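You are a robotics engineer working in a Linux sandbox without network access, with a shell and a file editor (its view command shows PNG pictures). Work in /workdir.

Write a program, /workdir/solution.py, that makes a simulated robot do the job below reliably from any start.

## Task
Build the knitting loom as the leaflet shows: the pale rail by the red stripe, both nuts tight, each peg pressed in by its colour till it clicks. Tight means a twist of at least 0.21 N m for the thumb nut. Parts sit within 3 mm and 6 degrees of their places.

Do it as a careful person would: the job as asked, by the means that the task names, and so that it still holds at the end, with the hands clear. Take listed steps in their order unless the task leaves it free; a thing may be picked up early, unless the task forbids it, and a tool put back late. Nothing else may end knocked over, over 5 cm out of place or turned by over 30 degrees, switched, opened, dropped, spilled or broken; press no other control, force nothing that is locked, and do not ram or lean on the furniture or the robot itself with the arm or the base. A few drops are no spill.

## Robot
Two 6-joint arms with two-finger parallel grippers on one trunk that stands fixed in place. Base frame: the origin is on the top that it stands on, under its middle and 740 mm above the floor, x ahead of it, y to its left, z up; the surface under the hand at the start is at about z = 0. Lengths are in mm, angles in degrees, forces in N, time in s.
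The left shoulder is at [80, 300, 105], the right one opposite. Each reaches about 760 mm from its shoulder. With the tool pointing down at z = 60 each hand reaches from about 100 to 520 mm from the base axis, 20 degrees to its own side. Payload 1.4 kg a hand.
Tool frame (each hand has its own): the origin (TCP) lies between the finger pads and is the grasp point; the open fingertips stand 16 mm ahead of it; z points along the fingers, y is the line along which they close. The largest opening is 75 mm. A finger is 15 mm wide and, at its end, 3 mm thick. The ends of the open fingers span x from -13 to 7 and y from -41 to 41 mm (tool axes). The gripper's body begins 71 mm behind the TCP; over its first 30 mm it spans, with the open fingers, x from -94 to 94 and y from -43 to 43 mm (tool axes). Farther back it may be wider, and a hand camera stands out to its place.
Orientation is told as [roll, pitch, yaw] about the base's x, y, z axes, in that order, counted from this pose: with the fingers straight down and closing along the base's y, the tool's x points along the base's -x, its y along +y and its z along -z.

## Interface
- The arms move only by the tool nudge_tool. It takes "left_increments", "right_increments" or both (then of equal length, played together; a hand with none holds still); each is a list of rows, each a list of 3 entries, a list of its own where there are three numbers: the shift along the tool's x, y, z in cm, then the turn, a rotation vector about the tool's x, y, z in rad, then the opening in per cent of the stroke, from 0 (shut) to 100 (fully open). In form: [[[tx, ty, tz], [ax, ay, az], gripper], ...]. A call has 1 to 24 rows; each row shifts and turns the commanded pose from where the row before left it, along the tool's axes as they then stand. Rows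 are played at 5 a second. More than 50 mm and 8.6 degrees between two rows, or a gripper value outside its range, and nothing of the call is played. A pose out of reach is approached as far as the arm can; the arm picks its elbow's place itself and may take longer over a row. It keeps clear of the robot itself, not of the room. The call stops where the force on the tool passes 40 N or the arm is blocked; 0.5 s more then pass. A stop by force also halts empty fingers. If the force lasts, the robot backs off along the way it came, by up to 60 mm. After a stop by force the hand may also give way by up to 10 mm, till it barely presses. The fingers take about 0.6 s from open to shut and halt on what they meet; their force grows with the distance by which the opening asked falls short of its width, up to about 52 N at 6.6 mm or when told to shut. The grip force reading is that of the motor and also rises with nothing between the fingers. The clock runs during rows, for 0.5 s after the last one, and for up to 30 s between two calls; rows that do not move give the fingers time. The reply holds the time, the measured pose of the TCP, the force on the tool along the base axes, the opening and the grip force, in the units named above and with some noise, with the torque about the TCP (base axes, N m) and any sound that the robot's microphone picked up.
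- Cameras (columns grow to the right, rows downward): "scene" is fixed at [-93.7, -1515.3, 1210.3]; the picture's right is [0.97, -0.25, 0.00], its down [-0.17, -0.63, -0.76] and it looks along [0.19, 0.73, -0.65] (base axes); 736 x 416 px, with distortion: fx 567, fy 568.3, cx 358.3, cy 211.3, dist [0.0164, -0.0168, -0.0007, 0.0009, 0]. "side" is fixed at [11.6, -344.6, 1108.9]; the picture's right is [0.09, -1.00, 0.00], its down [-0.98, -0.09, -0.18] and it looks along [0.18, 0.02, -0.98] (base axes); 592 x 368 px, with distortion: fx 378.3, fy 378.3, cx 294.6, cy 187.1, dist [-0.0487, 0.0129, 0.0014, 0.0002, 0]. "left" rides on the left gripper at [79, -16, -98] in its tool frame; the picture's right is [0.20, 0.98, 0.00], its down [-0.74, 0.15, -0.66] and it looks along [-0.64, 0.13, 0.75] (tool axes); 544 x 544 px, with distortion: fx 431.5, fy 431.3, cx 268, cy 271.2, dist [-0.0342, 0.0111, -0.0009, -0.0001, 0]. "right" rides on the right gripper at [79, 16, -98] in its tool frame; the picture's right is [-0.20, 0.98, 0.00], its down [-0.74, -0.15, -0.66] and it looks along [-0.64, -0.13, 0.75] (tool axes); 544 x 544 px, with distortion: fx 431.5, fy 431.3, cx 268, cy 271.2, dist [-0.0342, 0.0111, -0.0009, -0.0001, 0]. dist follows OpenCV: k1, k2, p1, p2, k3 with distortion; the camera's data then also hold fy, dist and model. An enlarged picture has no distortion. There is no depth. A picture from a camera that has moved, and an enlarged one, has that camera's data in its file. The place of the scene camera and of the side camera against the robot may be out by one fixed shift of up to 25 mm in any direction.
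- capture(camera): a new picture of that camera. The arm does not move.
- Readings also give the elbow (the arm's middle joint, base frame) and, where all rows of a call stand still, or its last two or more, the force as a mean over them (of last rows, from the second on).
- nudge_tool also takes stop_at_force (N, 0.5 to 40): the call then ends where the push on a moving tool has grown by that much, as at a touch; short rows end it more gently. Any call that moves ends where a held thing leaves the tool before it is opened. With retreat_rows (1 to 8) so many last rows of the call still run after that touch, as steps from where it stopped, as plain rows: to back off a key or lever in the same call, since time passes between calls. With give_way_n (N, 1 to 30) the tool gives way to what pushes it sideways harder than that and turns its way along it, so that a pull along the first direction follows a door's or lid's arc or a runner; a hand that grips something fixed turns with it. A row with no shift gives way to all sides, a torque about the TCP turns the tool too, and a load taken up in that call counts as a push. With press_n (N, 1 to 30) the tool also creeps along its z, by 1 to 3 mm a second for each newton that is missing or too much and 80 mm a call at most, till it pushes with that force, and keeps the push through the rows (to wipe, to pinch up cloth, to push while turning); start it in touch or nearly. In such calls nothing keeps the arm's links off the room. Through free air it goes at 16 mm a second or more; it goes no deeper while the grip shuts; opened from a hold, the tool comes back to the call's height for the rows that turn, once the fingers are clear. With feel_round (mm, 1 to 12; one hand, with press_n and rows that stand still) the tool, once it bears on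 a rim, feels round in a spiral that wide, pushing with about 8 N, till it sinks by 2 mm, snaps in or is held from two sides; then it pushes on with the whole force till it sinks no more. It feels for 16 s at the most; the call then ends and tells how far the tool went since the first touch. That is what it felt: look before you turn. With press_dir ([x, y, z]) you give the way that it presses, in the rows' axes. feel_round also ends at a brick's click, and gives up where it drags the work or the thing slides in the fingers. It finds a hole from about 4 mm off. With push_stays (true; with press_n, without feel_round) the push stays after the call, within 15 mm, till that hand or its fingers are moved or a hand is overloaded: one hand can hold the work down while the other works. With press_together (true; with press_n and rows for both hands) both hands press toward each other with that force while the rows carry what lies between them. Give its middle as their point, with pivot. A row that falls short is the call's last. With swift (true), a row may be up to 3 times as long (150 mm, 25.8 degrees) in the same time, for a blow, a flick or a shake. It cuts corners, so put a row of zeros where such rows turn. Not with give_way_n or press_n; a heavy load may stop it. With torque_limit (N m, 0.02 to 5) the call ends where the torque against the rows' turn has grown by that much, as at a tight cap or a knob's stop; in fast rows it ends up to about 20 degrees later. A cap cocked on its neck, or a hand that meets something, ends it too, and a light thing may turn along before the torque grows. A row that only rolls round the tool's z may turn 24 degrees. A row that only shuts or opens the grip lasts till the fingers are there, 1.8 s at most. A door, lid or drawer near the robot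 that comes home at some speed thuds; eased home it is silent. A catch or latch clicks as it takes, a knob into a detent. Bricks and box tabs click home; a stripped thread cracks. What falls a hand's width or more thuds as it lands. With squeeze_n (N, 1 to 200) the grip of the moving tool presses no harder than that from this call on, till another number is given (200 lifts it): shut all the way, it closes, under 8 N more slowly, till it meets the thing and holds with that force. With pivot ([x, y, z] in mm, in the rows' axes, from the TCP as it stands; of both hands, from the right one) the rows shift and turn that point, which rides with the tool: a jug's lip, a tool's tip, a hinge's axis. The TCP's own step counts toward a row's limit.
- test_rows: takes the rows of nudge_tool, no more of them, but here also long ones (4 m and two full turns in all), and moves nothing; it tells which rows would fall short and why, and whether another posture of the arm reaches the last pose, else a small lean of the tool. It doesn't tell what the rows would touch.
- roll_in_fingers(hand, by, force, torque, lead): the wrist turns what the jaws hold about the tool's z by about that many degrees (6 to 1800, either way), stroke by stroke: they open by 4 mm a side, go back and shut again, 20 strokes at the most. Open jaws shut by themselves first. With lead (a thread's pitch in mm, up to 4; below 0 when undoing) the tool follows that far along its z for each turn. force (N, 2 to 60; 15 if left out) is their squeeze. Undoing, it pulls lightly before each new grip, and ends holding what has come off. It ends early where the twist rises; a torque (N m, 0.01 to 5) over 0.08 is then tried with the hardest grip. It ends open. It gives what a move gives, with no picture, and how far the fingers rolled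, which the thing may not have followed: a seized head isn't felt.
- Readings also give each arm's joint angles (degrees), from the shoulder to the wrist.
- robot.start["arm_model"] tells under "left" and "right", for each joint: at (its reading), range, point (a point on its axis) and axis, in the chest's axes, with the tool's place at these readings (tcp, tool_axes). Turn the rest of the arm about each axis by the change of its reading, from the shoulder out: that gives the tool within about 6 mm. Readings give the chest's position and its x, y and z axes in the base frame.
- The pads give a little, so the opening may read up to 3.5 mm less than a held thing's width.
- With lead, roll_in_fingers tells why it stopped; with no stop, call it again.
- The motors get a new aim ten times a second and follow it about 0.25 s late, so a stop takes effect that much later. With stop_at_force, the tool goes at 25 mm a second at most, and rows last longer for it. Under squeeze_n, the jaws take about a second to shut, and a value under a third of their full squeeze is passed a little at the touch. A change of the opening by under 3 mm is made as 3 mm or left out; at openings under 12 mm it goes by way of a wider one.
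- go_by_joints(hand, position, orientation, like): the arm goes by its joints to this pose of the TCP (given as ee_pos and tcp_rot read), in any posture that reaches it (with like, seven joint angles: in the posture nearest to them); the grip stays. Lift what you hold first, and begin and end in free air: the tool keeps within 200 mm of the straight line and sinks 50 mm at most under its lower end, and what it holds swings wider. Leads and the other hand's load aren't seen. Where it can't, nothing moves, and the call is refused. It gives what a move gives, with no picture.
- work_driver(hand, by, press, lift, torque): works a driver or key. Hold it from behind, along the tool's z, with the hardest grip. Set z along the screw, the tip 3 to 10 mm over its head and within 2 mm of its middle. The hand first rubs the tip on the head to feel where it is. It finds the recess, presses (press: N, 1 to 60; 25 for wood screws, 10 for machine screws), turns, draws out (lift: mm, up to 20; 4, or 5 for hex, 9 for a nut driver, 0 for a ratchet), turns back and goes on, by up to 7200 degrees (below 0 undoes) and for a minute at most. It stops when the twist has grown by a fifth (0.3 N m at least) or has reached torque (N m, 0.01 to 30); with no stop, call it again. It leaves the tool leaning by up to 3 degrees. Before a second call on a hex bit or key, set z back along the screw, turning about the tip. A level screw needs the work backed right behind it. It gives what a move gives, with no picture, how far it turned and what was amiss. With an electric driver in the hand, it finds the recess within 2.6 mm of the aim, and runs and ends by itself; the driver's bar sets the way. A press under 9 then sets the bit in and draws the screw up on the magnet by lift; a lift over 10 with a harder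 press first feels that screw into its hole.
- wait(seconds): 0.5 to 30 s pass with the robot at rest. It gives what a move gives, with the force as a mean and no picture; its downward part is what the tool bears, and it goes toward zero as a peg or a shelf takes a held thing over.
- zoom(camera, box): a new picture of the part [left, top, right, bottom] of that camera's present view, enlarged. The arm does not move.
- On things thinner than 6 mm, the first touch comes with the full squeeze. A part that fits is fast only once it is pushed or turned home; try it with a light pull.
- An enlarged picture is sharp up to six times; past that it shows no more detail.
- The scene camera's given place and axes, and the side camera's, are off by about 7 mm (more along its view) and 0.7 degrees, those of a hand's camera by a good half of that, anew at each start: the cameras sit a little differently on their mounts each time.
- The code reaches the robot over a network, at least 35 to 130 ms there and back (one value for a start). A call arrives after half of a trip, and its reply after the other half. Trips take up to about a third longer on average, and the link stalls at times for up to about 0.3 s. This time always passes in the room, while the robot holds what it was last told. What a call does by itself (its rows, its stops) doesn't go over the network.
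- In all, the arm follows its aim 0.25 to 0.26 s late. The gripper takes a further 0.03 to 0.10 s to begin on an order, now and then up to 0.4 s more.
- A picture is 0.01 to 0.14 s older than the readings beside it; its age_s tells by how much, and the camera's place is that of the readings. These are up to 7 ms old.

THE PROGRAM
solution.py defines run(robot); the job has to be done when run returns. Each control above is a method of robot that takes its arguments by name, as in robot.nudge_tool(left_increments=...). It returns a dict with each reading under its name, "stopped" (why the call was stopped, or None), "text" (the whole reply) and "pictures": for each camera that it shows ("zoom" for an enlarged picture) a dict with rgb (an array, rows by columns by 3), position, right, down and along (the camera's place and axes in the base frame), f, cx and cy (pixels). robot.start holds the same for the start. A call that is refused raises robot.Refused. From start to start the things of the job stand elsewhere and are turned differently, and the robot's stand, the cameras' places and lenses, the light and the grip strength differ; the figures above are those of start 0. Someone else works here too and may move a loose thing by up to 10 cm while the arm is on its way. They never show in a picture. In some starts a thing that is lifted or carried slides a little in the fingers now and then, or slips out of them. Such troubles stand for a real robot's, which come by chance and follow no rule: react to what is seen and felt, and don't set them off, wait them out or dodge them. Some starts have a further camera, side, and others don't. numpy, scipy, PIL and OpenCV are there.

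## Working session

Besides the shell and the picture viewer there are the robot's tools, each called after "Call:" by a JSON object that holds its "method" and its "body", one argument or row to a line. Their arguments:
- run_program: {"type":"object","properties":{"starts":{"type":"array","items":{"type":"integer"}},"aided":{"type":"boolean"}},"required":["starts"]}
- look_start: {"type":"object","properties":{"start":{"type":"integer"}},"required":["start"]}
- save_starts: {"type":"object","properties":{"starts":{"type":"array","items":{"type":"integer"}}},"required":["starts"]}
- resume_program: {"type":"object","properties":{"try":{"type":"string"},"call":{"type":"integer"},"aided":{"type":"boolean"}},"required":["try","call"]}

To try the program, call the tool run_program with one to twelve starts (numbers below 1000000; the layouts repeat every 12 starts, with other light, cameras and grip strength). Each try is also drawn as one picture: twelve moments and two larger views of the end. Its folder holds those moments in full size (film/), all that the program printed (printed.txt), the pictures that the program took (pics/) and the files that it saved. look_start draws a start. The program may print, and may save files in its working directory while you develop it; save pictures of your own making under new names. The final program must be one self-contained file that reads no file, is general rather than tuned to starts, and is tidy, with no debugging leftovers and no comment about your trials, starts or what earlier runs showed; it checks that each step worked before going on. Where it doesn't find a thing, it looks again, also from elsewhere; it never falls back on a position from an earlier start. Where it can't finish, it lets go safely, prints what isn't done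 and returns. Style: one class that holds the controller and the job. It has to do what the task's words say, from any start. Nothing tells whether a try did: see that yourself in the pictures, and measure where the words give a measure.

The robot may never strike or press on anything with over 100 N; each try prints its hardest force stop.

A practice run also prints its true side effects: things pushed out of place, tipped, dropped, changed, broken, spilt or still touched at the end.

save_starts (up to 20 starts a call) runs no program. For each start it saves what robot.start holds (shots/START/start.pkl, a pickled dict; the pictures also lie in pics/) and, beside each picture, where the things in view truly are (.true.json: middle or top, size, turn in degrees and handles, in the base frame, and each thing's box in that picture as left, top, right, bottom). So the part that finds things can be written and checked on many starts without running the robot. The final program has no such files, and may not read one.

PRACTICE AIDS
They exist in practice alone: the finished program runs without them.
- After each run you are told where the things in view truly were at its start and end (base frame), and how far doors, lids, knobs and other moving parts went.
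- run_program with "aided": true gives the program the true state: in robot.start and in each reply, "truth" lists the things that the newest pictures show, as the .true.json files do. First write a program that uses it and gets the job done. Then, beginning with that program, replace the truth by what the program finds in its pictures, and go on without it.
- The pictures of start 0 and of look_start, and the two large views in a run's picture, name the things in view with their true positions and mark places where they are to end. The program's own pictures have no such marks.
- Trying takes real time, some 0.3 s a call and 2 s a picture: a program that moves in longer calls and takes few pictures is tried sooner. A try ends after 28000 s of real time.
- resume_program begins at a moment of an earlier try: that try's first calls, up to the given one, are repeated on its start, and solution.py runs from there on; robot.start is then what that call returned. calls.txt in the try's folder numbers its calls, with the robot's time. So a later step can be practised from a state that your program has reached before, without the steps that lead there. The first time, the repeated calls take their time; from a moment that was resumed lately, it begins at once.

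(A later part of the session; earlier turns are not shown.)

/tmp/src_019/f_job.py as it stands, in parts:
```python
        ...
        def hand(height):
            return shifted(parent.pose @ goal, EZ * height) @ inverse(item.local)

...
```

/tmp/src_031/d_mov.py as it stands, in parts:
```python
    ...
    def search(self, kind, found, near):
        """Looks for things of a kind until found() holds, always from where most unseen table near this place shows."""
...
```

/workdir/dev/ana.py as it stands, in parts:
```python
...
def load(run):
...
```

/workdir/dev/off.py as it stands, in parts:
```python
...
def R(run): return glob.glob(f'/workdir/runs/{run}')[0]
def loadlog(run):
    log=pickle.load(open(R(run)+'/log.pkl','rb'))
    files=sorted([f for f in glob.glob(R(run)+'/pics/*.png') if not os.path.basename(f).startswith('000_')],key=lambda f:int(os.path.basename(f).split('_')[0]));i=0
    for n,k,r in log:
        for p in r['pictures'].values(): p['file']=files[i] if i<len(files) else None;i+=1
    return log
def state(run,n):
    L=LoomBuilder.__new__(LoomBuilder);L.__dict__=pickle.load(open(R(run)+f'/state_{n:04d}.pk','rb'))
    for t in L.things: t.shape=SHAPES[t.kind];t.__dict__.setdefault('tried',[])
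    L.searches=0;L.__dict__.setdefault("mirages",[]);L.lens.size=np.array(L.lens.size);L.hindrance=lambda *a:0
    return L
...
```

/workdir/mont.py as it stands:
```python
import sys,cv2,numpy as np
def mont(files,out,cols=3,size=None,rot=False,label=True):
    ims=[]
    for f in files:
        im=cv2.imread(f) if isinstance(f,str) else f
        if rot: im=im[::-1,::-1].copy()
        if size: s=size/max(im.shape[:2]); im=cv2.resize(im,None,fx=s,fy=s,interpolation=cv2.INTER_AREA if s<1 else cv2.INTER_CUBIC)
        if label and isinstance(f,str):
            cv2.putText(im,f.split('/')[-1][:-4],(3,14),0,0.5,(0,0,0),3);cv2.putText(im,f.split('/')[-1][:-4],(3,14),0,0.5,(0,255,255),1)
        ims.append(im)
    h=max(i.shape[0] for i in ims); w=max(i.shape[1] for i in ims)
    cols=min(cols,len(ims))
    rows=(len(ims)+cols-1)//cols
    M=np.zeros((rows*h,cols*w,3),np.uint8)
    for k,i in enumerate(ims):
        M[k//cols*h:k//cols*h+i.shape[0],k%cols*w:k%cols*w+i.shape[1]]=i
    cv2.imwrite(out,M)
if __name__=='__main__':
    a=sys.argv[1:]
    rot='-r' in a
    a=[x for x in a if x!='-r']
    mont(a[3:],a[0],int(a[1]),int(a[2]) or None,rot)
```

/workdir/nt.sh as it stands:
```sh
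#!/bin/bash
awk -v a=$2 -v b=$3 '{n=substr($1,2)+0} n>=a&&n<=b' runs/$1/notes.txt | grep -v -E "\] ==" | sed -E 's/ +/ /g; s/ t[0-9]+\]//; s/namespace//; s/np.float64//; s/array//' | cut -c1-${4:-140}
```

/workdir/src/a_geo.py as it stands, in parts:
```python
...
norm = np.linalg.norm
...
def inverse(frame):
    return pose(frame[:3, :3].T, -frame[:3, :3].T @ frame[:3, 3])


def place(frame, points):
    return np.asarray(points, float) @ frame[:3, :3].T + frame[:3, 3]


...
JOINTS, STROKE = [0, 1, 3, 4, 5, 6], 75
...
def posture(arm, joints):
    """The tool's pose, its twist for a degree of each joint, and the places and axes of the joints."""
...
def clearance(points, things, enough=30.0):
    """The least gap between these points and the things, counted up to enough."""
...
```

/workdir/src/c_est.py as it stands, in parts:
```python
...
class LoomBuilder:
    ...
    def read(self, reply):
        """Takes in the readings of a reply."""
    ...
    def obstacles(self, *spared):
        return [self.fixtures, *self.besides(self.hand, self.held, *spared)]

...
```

```bash
cd /workdir && cat runs/031_start169/printed.txt | cut -c1-400 | tail -5; cat > dev/t31.py <<'E'
exec(open('/workdir/dev/off.py').read())
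for run,a,b in (('031_start169',414,446),('031_start179',252,335),('030_start161',166,175)):
    log=loadlog(run);print(run)
    for n in range(a,b):
        k,args,r=log[n-1]
        if k=='test_rows': print(n,'test',r['text'][:0],'|'.join(l[:110] for l in r['text'].split('\n'))[:150]) if 'other' in r['text'] else None
        elif k=='nudge_tool': print(n,r['right_ee_pos'],r['right_tcp_rot'],np.array(r['right_joint angles'])[JOINTS].round(),r['right_elbow'],r['left_ee_pos'],r['left_force'])
E
python3 dev/t31.py | cut -c1-200
```

```text
The loom is built.
031_start169
415 test  right hand would fall short: row 5, 8 (row 5: the arm would meet the other arm; short by 19.0 mm and 3.0 degre
416 test  right hand would fall short: row 5, 6, 7, 8, 9, 10, 11, 12, 13, 14, 15 (row 5: the arm would meet the other ar
417 test  right hand would fall short: row 5 (row 5: the arm would meet the other arm; short by 4.0 mm and 1.0 degrees; 
418 [272.1, -99.2, 121.8] [-4.2, 0.4, -60.0] [34.  7. 99. 79. 89. 94.] [101.0, -272.1, 366.9] [399.1, 297.0, 131.6] [-0.1, 0.0, 0.2]
419 test  right hand would fall short: row 5 (row 5: the arm would meet the other arm; short by 4.0 mm and 1.0 degrees; 
420 [237.1, 187.2, 141.7] [2.4, -36.5, 34.4] [ 74.  37.  56.  56. 110.  33.] [109.0, -128.8, 317.0] [399.1, 297.0, 131.6] [0.4, 0.2, -0.1]
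421 [237.0, 187.1, 141.9] [2.2, -36.6, 34.8] [ 74.  37.  56.  56. 110.  33.] [109.0, -128.8, 317.0] [399.1, 297.1, 131.6] [0.9, 0.3, 0.2]
422 [237.0, 187.1, 141.9] [2.2, -36.6, 34.8] [ 74.  37.  56.  56. 110.  33.] [109.0, -128.8, 317.0] [399.1, 297.1, 131.6] [0.1, 0.0, 0.3]
423 [235.5, 182.5, 145.7] [1.2, -35.6, 35.4] [ 74.  37.  54.  59. 110.  33.] [109.1, -128.0, 316.2] [399.1, 297.2, 131.6] [0.0, 1.3, -0.1]
424 [235.6, 181.7, 146.4] [0.8, -35.7, 35.6] [ 74.  37.  54.  59. 111.  33.] [109.1, -128.0, 316.2] [399.1, 297.2, 131.6] [0.2, -0.7, -0.1]
426 [235.8, 181.2, 146.4] [0.7, -35.6, 35.6] [ 74.  37.  54.  59. 111.  33.] [109.1, -128.0, 316.2] [399.1, 297.2, 131.6] [-0.1, -0.3, 0.5]
427 test  right hand would fall short: row 5 (row 5: the arm would meet the other arm; short by 19.0 mm and 3.0 degrees;
428 test  right hand would fall short: row 5, 6, 7, 8, 9, 10, 11, 12, 13, 14, 15 (row 5: the arm would meet the other ar
429 test  right hand would fall short: row 5 (row 5: the arm would meet the other arm; short by 9.0 mm and 2.0 degrees; 
430 [235.8, 181.2, 146.4] [0.7, -35.6, 35.6] [ 74.  37.  54.  59. 111.  33.] [109.1, -128.0, 316.2] [399.1, 297.2, 131.6] [0.3, 0.3, -0.6]
431 test  right hand would fall short: row 5 (row 5: the arm would meet the other arm; short by 9.0 mm and 2.0 degrees; 
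432 [232.1, 202.7, 57.0] [-0.5, -39.5, 40.5] [ 76.  38.  75.  34. 112.  29.] [105.1, -124.0, 314.1] [399.1, 297.2, 131.6] [-0.2, -0.9, 0.8]
435 [232.3, 201.0, 53.3] [-0.7, -39.4, 40.6] [ 76.  38.  76.  33. 112.  29.] [105.0, -125.0, 313.9] [399.1, 297.2, 131.6] [-0.2, 0.3, 0.9]
436 [248.8, 213.0, 34.0] [-1.2, -40.1, 40.8] [ 74.  42.  73.  30. 112.  27.] [113.1, -111.0, 301.0] [399.1, 297.2, 131.6] [0.9, 0.6, -0.9]
437 [249.6, 216.6, 35.7] [-0.7, -40.4, 40.5] [ 74.  42.  72.  30. 112.  27.] [114.0, -109.0, 300.0] [399.1, 297.2, 131.6] [0.0, -0.7, 0.6]
438 [244.2, 212.7, 32.1] [-0.7, -39.1, 40.6] [ 75.  42.  73.  31. 111.  28.] [112.1, -110.0, 301.1] [399.1, 297.2, 131.6] [-0.1, -0.1, 0.0]
439 [244.2, 214.8, 35.4] [-0.1, -39.3, 40.0] [ 75.  42.  72.  32. 111.  28.] [111.9, -109.9, 300.1] [399.1, 297.2, 131.6] [-1.3, 0.8, 0.4]
441 [248.5, 214.6, 30.8] [-0.5, -39.0, 40.1] [ 74.  43.  72.  32. 111.  28.] [115.0, -107.0, 297.9] [399.1, 297.2, 131.6] [-0.2, 0.6, 0.2]
442 [253.8, 222.6, 21.5] [-0.3, -39.3, 40.4] [ 74.  45.  70.  30. 111.  27.] [117.9, -100.0, 290.1] [399.1, 297.2, 131.6] [0.0, 0.1, 1.1]
443 [255.6, 223.6, 18.1] [-0.3, -39.3, 40.4] [ 74.  46.  70.  30. 110.  27.] [119.0, -99.1, 288.1] [399.1, 297.2, 131.6] [-0.5, -0.2, -0.6]
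444 [256.1, 224.8, 18.3] [-0.1, -39.4, 40.3] [ 74.  46.  69.  30. 110.  27.] [120.1, -98.0, 288.0] [399.1, 297.2, 131.6] [-0.7, 0.1, -0.1]
445 [238.3, 210.7, 37.4] [0.2, -38.7, 39.8] [ 75.  41.  73.  32. 111.  29.] [109.9, -112.9, 304.0] [399.1, 297.2, 131.6] [-0.4, -0.4, -0.4]
031_start179
256 [279.3, -280.5, 106.5] [-0.1, -0.1, 2.4] [  5.  -2. 110.  71.  90.   2.] [73.0, -298.8, 369.0] [307.7, 296.7, 141.3] [0.9, -0.7, 0.6]
258 test  right hand would fall short: row 5, 11, 12, 15 (row 5: the arm would meet the other arm; short by 7.0 mm and 1
259 [279.3, -280.5, 106.9] [-0.1, -0.2, 2.3] [  5.  -2. 110.  71.  90.   2.] [72.1, -299.0, 369.0] [307.7, 296.7, 141.3] [0.3, -0.6, 0.2]
260 test  right hand would fall short: row 5 (row 5: the arm would meet the other arm; short by 7.0 mm and 1.0 degrees; 
261 [82.4, 166.3, 197.1] [17.0, -8.7, 20.9] [82. 39. 36. 86. 89. 60.] [85.0, -116.0, 309.8] [307.7, 296.7, 141.3] [0.1, -0.3, 0.1]
262 [82.4, 166.9, 197.7] [17.2, -8.6, 20.6] [82. 39. 36. 86. 89. 60.] [85.1, -115.1, 310.1] [307.7, 296.7, 141.3] [-1.1, -0.5, 0.5]
263 [82.4, 166.9, 197.7] [17.2, -8.6, 20.6] [82. 39. 36. 86. 89. 60.] [85.1, -115.1, 310.1] [307.7, 296.7, 141.3] [-0.1, 0.4, 0.3]
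264 [83.1, 171.7, 198.4] [17.8, -9.0, 20.5] [82. 40. 34. 86. 89. 60.] [85.0, -112.0, 307.0] [307.7, 296.7, 141.3] [0.1, 0.0, -0.7]
266 test  right hand would fall short: row 12 (row 12: the arm would meet the robot's body; short by 6.0 mm and 0.0 degr
268 test  right hand would fall short: row 12 (row 12: the arm would meet the robot's body; short by 12.0 mm and 0.0 deg
270 test  right hand would fall short: row 12 (row 12: the arm would meet the robot's body; short by 7.0 mm and 0.0 degr
275 [83.4, 171.7, 198.8] [17.8, -9.0, 20.5] [82. 40. 34. 86. 89. 60.] [85.8, -112.0, 306.9] [307.7, 296.7, 141.3] [0.1, -0.4, -0.7]
284 test  right hand would fall short: row 5, 6, 10, 11, 12, 13, 15 (row 5: the arm would meet the other arm; short by 1
285 [83.4, 171.6, 198.8] [17.8, -9.0, 20.5] [82. 40. 34. 86. 89. 60.] [85.8, -112.0, 306.9] [307.7, 296.7, 141.3] [-0.5, 0.1, -0.2]
286 test  right hand would fall short: row 5, 6 (row 5: the arm would meet the other arm; short by 12.0 mm and 2.0 degre
287 [83.4, 171.6, 198.8] [17.8, -9.0, 20.5] [82. 40. 34. 86. 89. 60.] [85.8, -112.0, 306.9] [307.7, 296.7, 141.3] [-0.5, -0.3, 0.2]
288 [83.4, 171.6, 198.8] [17.8, -9.0, 20.5] [82. 40. 34. 86. 89. 60.] [85.8, -112.0, 306.9] [307.7, 296.7, 141.3] [0.5, -0.2, -0.3]
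289 [83.4, 171.6, 198.8] [17.8, -9.0, 20.5] [82. 40. 34. 86. 89. 60.] [85.8, -112.0, 306.9] [307.7, 296.7, 141.3] [0.6, -0.8, -0.3]
290 [83.4, 171.6, 198.8] [17.8, -9.0, 20.5] [82. 40. 34. 86. 89. 60.] [85.8, -112.0, 306.9] [307.7, 296.7, 141.3] [0.0, 0.0, 0.0]
291 [83.5, 171.6, 198.8] [17.8, -9.0, 20.5] [82. 40. 34. 86. 89. 60.] [85.8, -112.0, 306.9] [307.7, 296.7, 141.3] [0.0, -0.4, 0.8]
296 [83.5, 171.6, 198.8] [17.8, -9.0, 20.5] [82. 40. 34. 86. 89. 60.] [85.8, -112.0, 306.9] [307.7, 296.7, 141.3] [0.9, -1.0, -0.1]
301 test  right hand would fall short: row 11 (row 11: the arm would meet the robot's body; short by 11.0 mm and 0.0 deg
302 test  right hand would fall short: row 11 (row 11: the arm would meet the robot's body; short by 3.0 mm and 0.0 degr
303 test  right hand would fall short: row 11 (row 11: the arm would meet the robot's body; short by 3.0 mm and 0.0 degr
317 [83.6, 171.6, 198.8] [17.8, -9.0, 20.5] [82. 40. 34. 86. 89. 60.] [85.8, -112.0, 306.9] [307.7, 296.7, 141.3] [-0.1, 0.0, -0.3]
319 [383.1, 121.4, 68.5] [-0.9, -28.8, 61.9] [52. 44. 59. 49. 86. -9.] [184.2, -141.0, 296.1] [307.7, 296.7, 141.3] [0.3, -1.2, -0.8]
322 [384.2, 124.7, 72.0] [-1.1, -29.6, 62.1] [52. 44. 59. 48. 86. -9.] [184.0, -140.0, 296.1] [307.7, 296.7, 141.3] [0.1, -0.1, 0.2]
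323 [389.5, 140.2, 50.7] [-1.2, -30.1, 62.5] [53. 48. 56. 46. 86. -8.] [190.1, -128.9, 282.8] [307.7, 296.7, 141.3] [-0.3, -0.1, 0.2]
324 [392.1, 140.3, 50.4] [-1.2, -30.4, 62.3] [52. 48. 56. 46. 86. -8.] [190.9, -128.9, 282.2] [307.7, 296.7, 141.3] [0.2, -0.3, 0.5]
325 [387.7, 136.2, 43.0] [-1.0, -29.2, 62.6] [53. 48. 58. 45. 86. -9.] [191.1, -129.0, 283.1] [307.7, 296.7, 141.3] [-0.9, -0.5, -0.7]
326 [391.1, 137.2, 47.7] [-1.1, -30.0, 62.3] [52. 48. 58. 45. 86. -9.] [190.9, -129.9, 283.0] [307.7, 296.7, 141.3] [0.1, 0.3, 0.9]
328 [392.9, 140.4, 43.7] [-1.1, -30.0, 62.3] [52. 49. 56. 45. 86. -9.] [192.9, -127.1, 279.8] [307.7, 296.7, 141.3] [-1.3, -0.2, 0.4]
329 [395.0, 144.7, 32.6] [-1.1, -29.9, 62.4] [53. 50. 56. 44. 86. -8.] [196.1, -122.8, 273.2] [307.7, 296.7, 141.3] [-0.3, -1.3, 0.2]
330 [395.9, 146.3, 28.2] [-1.1, -30.0, 62.4] [53. 51. 56. 44. 86. -8.] [197.1, -121.0, 271.0] [307.7, 296.7, 141.3] [0.3, -0.1, 0.3]
331 [396.9, 146.7, 28.0] [-1.1, -30.0, 62.4] [52. 51. 56. 44. 86. -8.] [197.1, -121.0, 271.0] [307.7, 296.7, 141.3] [0.0, 0.0, 0.4]
332 [389.6, 133.8, 50.9] [-1.1, -29.7, 62.2] [52. 47. 58. 46. 86. -9.] [189.9, -132.1, 286.0] [307.7, 296.7, 141.3] [0.3, 0.2, 0.3]
030_start161
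167 [247.7, 46.8, 46.4] [61.4, -4.5, -2.3] [ 42.  11. 142. -26.  53.  61.] [113.2, -252.1, 364.1] [399.8, 297.0, 130.3] [-1.1, -0.1, 0.0]
168 [248.4, 45.9, 29.0] [61.5, -4.0, -2.3] [ 42.  15. 143. -31.  53.  61.] [126.8, -239.8, 360.0] [399.8, 297.0, 130.3] [-0.2, -0.4, 0.1]
169 [247.9, 46.5, 26.0] [61.9, -4.2, -2.2] [ 42.  16. 143. -33.  53.  61.] [129.0, -237.0, 359.1] [399.8, 297.0, 130.3] [0.1, 0.2, 0.5]
170 [250.5, 48.4, 26.0] [62.8, -4.9, -2.3] [ 42.  17. 143. -35.  52.  61.] [132.0, -234.9, 357.9] [399.8, 297.0, 130.3] [-0.1, 0.3, 0.5]
171 [249.5, 50.6, 29.0] [64.0, -4.3, -1.9] [ 42.  17. 143. -36.  51.  62.] [134.0, -234.0, 357.0] [399.8, 297.0, 130.3] [-0.3, 1.9, 0.4]
172 [250.8, 21.1, 40.0] [63.4, -4.8, -2.1] [ 38.  11. 146. -30.  48.  58.] [116.0, -257.1, 364.0] [399.8, 297.0, 130.3] [0.1, 0.0, -0.9]
174 [249.8, 20.3, 40.5] [63.4, -4.9, -1.8] [ 38.  11. 146. -30.  48.  58.] [115.0, -258.1, 363.8] [399.8, 297.0, 130.3] [-0.2, 0.0, 0.4]
```

View /workdir/runs/031_start169/film.png

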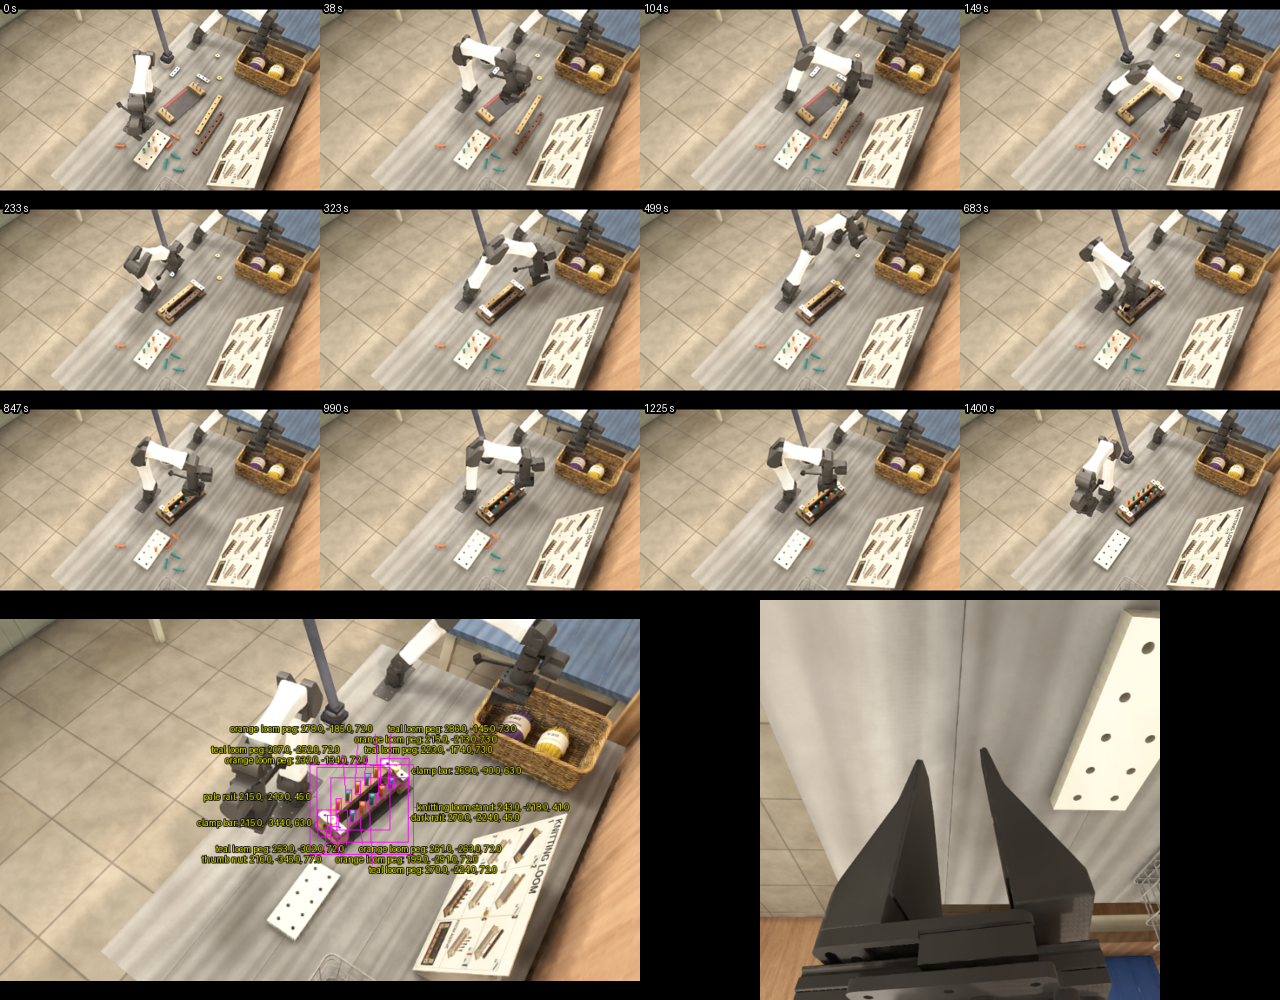

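```bash
cd /workdir && ls runs/031_start169/film; python3 - <<'E'
import cv2,glob
f=sorted(glob.glob('/workdir/runs/031_start169/film/*'))
im=cv2.imread(f[6]);print(f[6],im.shape)
h,w=im.shape[:2]
cv2.imwrite('/workdir/v/a.png',cv2.resize(im[:h*3//5,w//3:],None,fx=1300/(w*2/3),fy=1300/(w*2/3),interpolation=cv2.INTER_CUBIC))
E
python3 - <<'E'
import pickle
log=pickle.load(open('/workdir/runs/031_start169/log.pkl','rb'))
for n in (415,416,417,420,423,424): print(n,log[n-1][2]['text'] if log[n-1][0]=='test_rows' else [log[n-1][2][k] for k in ('right_force','right_torque','left_force','left_torque','left_joint angles')])
E
```

```text
00_0s.png
01_38s.png
02_104s.png
03_149s.png
04_233s.png
05_323s.png
06_499s.png
07_683s.png
08_847s.png
09_990s.png
10_1225s.png
11_1400s.png
/workdir/runs/031_start169/film/06_499s.png (400, 640, 3)
415 right hand would fall short: row 5, 8 (row 5: the arm would meet the other arm; short by 19.0 mm and 3.0 degrees; another posture of the arm reaches the last pose)
416 right hand would fall short: row 5, 6, 7, 8, 9, 10, 11, 12, 13, 14, 15 (row 5: the arm would meet the other arm; short by 27.0 mm and 6.0 degrees; another posture of the arm reaches the last pose)
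417 right hand would fall short: row 5 (row 5: the arm would meet the other arm; short by 4.0 mm and 1.0 degrees; another posture of the arm reaches the last pose)
420 [[-2.4, -10.4, -3.1], [-0.07, 0.09, -0.03], [0.4, 0.2, -0.1], [0.0, 0.02, 0.03], [0.2, 24.8, 0.0, 72.7, 82.2, 89.5, 0.4]]
423 [[-2.5, -10.5, -6.0], [-0.12, 0.11, -0.01], [0.0, 1.3, -0.1], [0.01, 0.02, -0.01], [0.2, 24.8, 0.0, 72.7, 82.2, 89.5, 0.4]]
424 [[-0.7, -4.7, -1.3], [-0.19, 0.13, 0.04], [0.2, -0.7, -0.1], [0.0, 0.02, 0.0], [0.2, 24.8, 0.0, 72.7, 82.2, 89.5, 0.4]]
```

View /workdir/v/a.png

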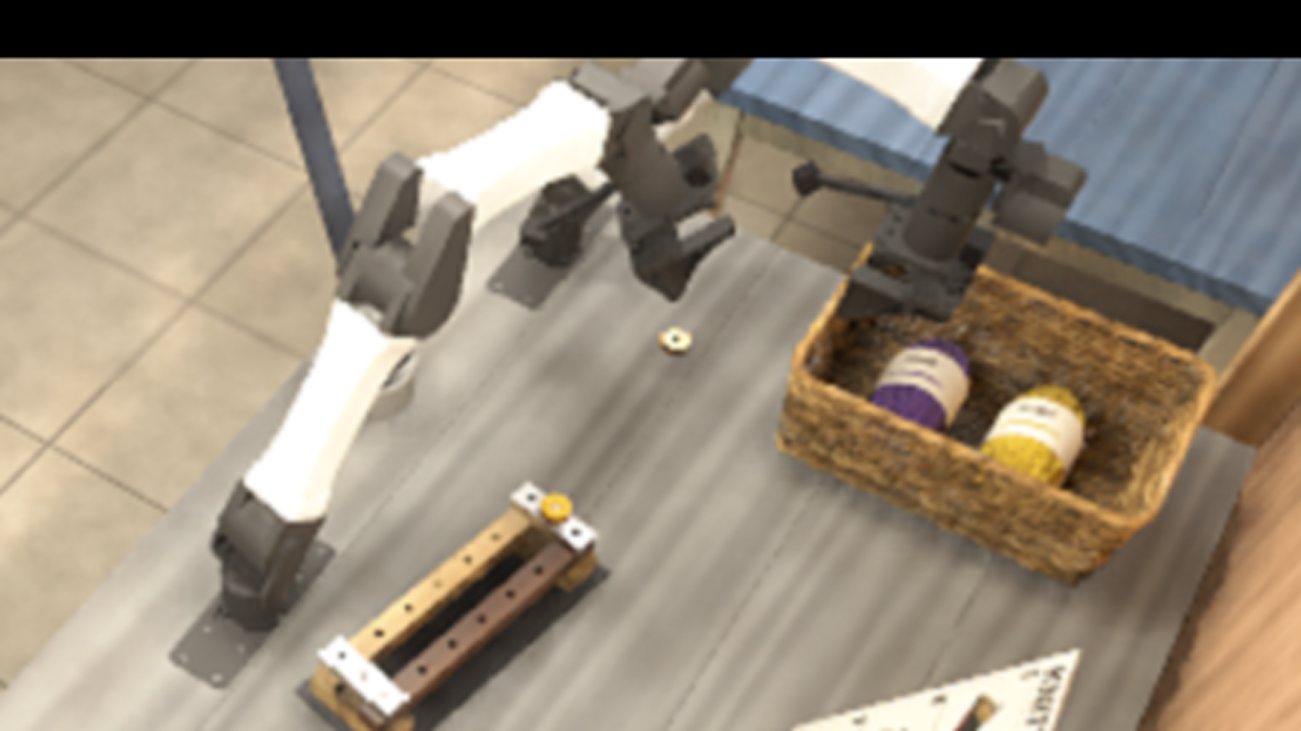

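```bash
cd /workdir && cat > dev/t32.py <<'E'
exec(open('/workdir/dev/off.py').read())
run='030_start161';log=loadlog(run)
ns=sorted(int(f[-7:-3]) for f in glob.glob(R(run)+'/state_*'));n0=max(n for n in ns if n<=167);L=state(run,n0);L.read(log[169][2])
print(L.arm.limits)
st=posture(L.arm,L.joints);print(place(inverse(st.tool),st.points).round())
for z in (-90,-120,-150,-180,-210,-240):
    p=place(L.hand.pose,[(-44,0,z)]);print(z,p.round(),{t.kind:round(clearance(p,[t],150)) for t in L.obstacles() if clearance(p,[t],150)<110})
E
python3 dev/t32.py; ./nt.sh 031_start173 680 702 150; echo;  ./nt.sh 031_start174 680 701 150; cat dev/st.py
```

```text
[[-148.  -88.    2.  -88.    2. -118.]
 [ 173.  118.  175.   88.  178.  118.]]
[[ 172. -116. -341.]
 [ 155.  -74. -346.]
 [  78.  170. -411.]
 [  -4.   22. -225.]
 [ -63.   35. -166.]
 [ -44.    0. -131.]]
-90 [[280. -36.  69.]] {'stand': 72, 'bar': 55}
-120 [[279. -63.  83.]] {'stand': 55, 'bar': 69}
-150 [[278. -90.  97.]] {'stand': 33, 'bar': 83}
-180 [[ 278. -116.  111.]] {'stand': 29, 'bar': 97}
-210 [[ 277. -143.  125.]] {'stand': 43}
-240 [[ 276. -169.  139.]] {'stand': 58}
[680 swivelled 15.0 [-0.75 -0.55 10.5 ] [-0.2 -0.02 -0.98]
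[682 attempt 0 [0. 0.]
[686 surprise holder table 15.68 43 1.0 [ 1.26 0.45 0. 0.01 -0.05 0.02]
[691 in teal [1.53 0.76 9.97 0.16 0.01] 10.5
[692 press 7.97 [ 1.41 -0.51 9.28 0.07 0.01] [-1.15 -0.54 0.26] 15.5
[693 press 6.47 [ 1.63 0.3 9. -0.13 -0.08] [-2.15 -0.19 0.46] 18.6
[694 press 4.97 [ 1.77 -0.01 8.21 -0.33 -0.07] [-3.19 -0.35 0.67] 19.8
[695 press 3.47 [ 1.65 0.42 7.01 -0.53 -0.05] [-4.21 -0.31 0.87] 23.3
[696 press 1.97 [ 1.95 -0.11 6.22 -0.62 -0.05] [-5.02 -0.56 1.03] 25.5
[697 press 0.47 [ 2.77 -0.1 5.43 -0.92 -0.03] [-5.98 -0.45 1.19] 27.5
[698 press -1.03 [ 2.96 -0.1 4.44 -1.11 -0.02] [-7.32 -0.37 1.43] 30.3
[699 press -2.53 [ 2.85 -0.18 4.14 -1.21 -0.02] [-8.68 -0.29 1.68] 33.3
[701 TROUBLE the peg 5 of the dark rail has missed its place

[680 press 5.71 [ 1.08 -0.55 8.72 0.04 0.06] [-1.08 -0.3 0.29] 19.3
[681 press 4.21 [-3.57 0.11 8.32 0.63 0.03] [-1.83 0.04 0.49] 18.3
[682 press 2.71 [-3.31 0.19 7.51 1.32 0. ] [ 0.1 -0.06 -0.03] 19.4
[683 press 1.21 [-3.5 -0.2 7.35 1.62 -0.02] [ 1.54 -0.2 -0.43] 19.8
[684 press -0.29 [-3.49 -0.58 6. 1.92 -0.03] [ 2.92 -0.05 -0.85] 23.0
[685 press -1.79 [-2. 0.7 4.71 2.02 -0.04] [ 4.12 0.39 -1.22] 23.8
[686 press -3.29 [-2.03 -0.42 4.22 2.12 -0.04] [ 4.25 -0.09 -1.25] 26.6
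[687 press -4.79 [-11.17 0.72 3.16 3.7 -0.02] [ 4.31 0.24 -1.41] 23.6
[688 press -6.29 [-10.91 -0.45 2.63 4.09 -0.04] [ 6.21 -0.36 -2.06] 26.9
[689 press -7.79 [-15.07 -0.25 1.66 5.08 -0. ] [ 8.06 -0.08 -2.84] 24.3
[690 press -9.29 [-18.39 -0.33 -0.01 6.06 -0.05] [ 9.88 -0.03 -3.68] 21.7
[691 press -10.79 [-20.77 0.37 -0.69 6.85 -0. ] [11.69 0.11 -4.54] 20.5
[692 press -12.29 [-21.91 -0.57 -1.06 7.43 -0.13] [13.51 -0.42 -5.4 ] 20.7
[693 press -13.79 [-23.06 0.05 -1.3 8.02 -0.16] [15.29 -0.08 -6.31] 20.0
[694 press -15.29 [-25.26 -0.24 -2.29 8.71 -0.1 ] [17.06 -0.2 -7.27] 21.7
[697 surprise orange hand 12.06 121 0.78 [-20.71 -3.07 1.59 -4.24 18.35 -0.28]
[700 left orange False False [ 0. 0. 4.36 -0. -0. -0. ]
[701 pick orange [ 295.38 -297.63 76.1 ] 1.0 (spot=([ 0., 0., 51.]), width=16, opening=30, heading=0, lean=8, skew=0, cant=0, direct=True, cost=0.0)
import re,glob,sys,collections,numpy as np
np.set_printoptions(precision=2,suppress=True)
A=collections.defaultdict(list);F=collections.defaultdict(list)
for d in sorted(g for r in sys.argv[1:] for g in glob.glob(f'/workdir/runs/{r}_start*')):
    L=[l for l in open(d+'/notes.txt') if 'surprise' not in l];fm=0
    for i,l in enumerate(L[:-1]):
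        if 'STEP' in l: step=l.split('STEP ')[1].strip();key=('peg '+step.split()[-2]) if 'peg' in step else step.split()[-1]
        m=re.search(r'\] in (\w+) \[(.*)\] (\S+)',l)
        if m and not(re.search(r'\] in ',L[i+1]) and int(L[i+1][1:].split()[0])==int(l[1:].split()[0])+1):
            v=np.array(m[2].split(),float);e={'rail':30,'bar':26}.get(key,12);A[key].append([*v[:3],v[2]<e-2]);fm=0
        if ' press ' in l: fm=max(fm,float(l.split()[-1]))
        if 'snap' in l: F[d[-3:]].append(round(fm))
for k,v in A.items():
    v=np.array(v);g=v[:,3]>0;print(k,g.sum(),'of',len(v),'in',v[g,:2].mean(0),v[g,:2].std(0),'missed',v[~g,:3].round(1).tolist()[:14])
print(dict(F))
```

```bash
cd /workdir && ./nt.sh 031_start174 668 680 150; cat > dev/st2.py <<'E'
import re,glob,sys,numpy as np
np.set_printoptions(precision=1,suppress=True,linewidth=200)
rows=[]
for d in sorted(g for r in sys.argv[1:] for g in glob.glob(f'/workdir/runs/{r}_start*')):
    cur=None
    for l in open(d+'/notes.txt'):
        m=re.search(r'\] in (orange|teal) \[(.*)\] (\S+)',l)
        if 'attempt' in l or 'STEP' in l or ' pick ' in l:
            if cur: rows.append(cur)
            cur=None
        if m:
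            cur=cur or dict(run=d[-12:],n=l.split()[0],ins=[],pr=[],snap=False);cur['ins'].append([*np.array(m[2].split(),float)[:3],float(m[3])])
        m=re.search(r'press (\S+) \[(.*?)\] \[(.*)\] (\S+)',l)
        if m and cur: cur['pr'].append([*np.array(m[2].split(),float),np.linalg.norm(np.array(m[3].split(),float)),float(m[4])])
        if 'snap' in l and cur: cur['snap']=True
acc=[r for r in rows if r['pr']];print(len(rows),len(acc),sum(r['snap'] for r in acc))
for name,sel in (('one step',[r for r in acc if len(r['ins'])==1]),('two',[r for r in acc if len(r['ins'])==2])):
    v=np.array([[*r['ins'][-1][2:],r['snap']] for r in sel]);print(name,len(v),'height',np.percentile(v[:,0],[0,10,50,90,97,100]),'push',np.percentile(v[:,1],[0,10,50,90,97,100]))
print('one-step:',[(r['ins'][-1][2],r['ins'][-1][3],int(r['snap'])) for r in acc if len(r['ins'])==1][:40].__repr__().replace('np.float64',''))
g=[r for r in acc if r['snap']]
print('max tip off',np.percentile([np.linalg.norm(np.array(r['pr'])[:-1,:2],axis=1).max() if len(r['pr'])>1 else 0 for r in g],[50,90,97,99,100]))
print('max aside',np.percentile([np.array(r['pr'])[:,5].max() for r in g],[50,90,97,99,100]))
for r in acc:
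    p=np.array(r['pr']);hi=p[p[:,2]>5]
    if not r['snap'] or (len(hi) and hi[:,6].max()>15): print(r['run'],r['n'],r['snap'],np.array(r['ins'])[:,2:].ravel(),p[:4,[2,6]].ravel())
print('push while above 5',np.percentile([max([q[6] for q in r['pr'] if q[2]>5] or [0]) for r in g],[50,90,97,99,100]))
E
python3 dev/st2.py 025 026 027 028 031
```

```text
[677 in orange [ 0.88 0.04 9.57 -0.26 -0.02] 4.9
[678 in orange [ 0.87 -0.15 9.21 -0.05 0.06] 10.8
[679 press 7.21 [ 0.82 0.47 9.11 -0.05 0.06] [-0.55 0.06 0.14] 11.4
[680 press 5.71 [ 1.08 -0.55 8.72 0.04 0.06] [-1.08 -0.3 0.29] 19.3
320 307 305
one step 1 height [10. 10. 10. 10. 10. 10.] push [10.5 10.5 10.5 10.5 10.5 10.5]
two 306 height [5.9 7.1 7.9 8.8 9.2 9.8] push [ 0.2  2.2  3.5  4.8  5.5 10.8]
one-step: [((9.97), 10.5, 0)]
max tip off [0.7 1.  1.1 1.3 5. ]
max aside [1.  1.9 2.4 2.8 9.7]
031_start173 [691 False [10.  10.5] [ 9.3 15.5  9.  18.6  8.2 19.8  7.  23.3]
031_start174 [677 False [ 9.6  4.9  9.2 10.8] [ 9.1 11.4  8.7 19.3  8.3 18.3  7.5 19.4]
push while above 5 [ 8.1 11.5 12.3 13.4 13.8]
```

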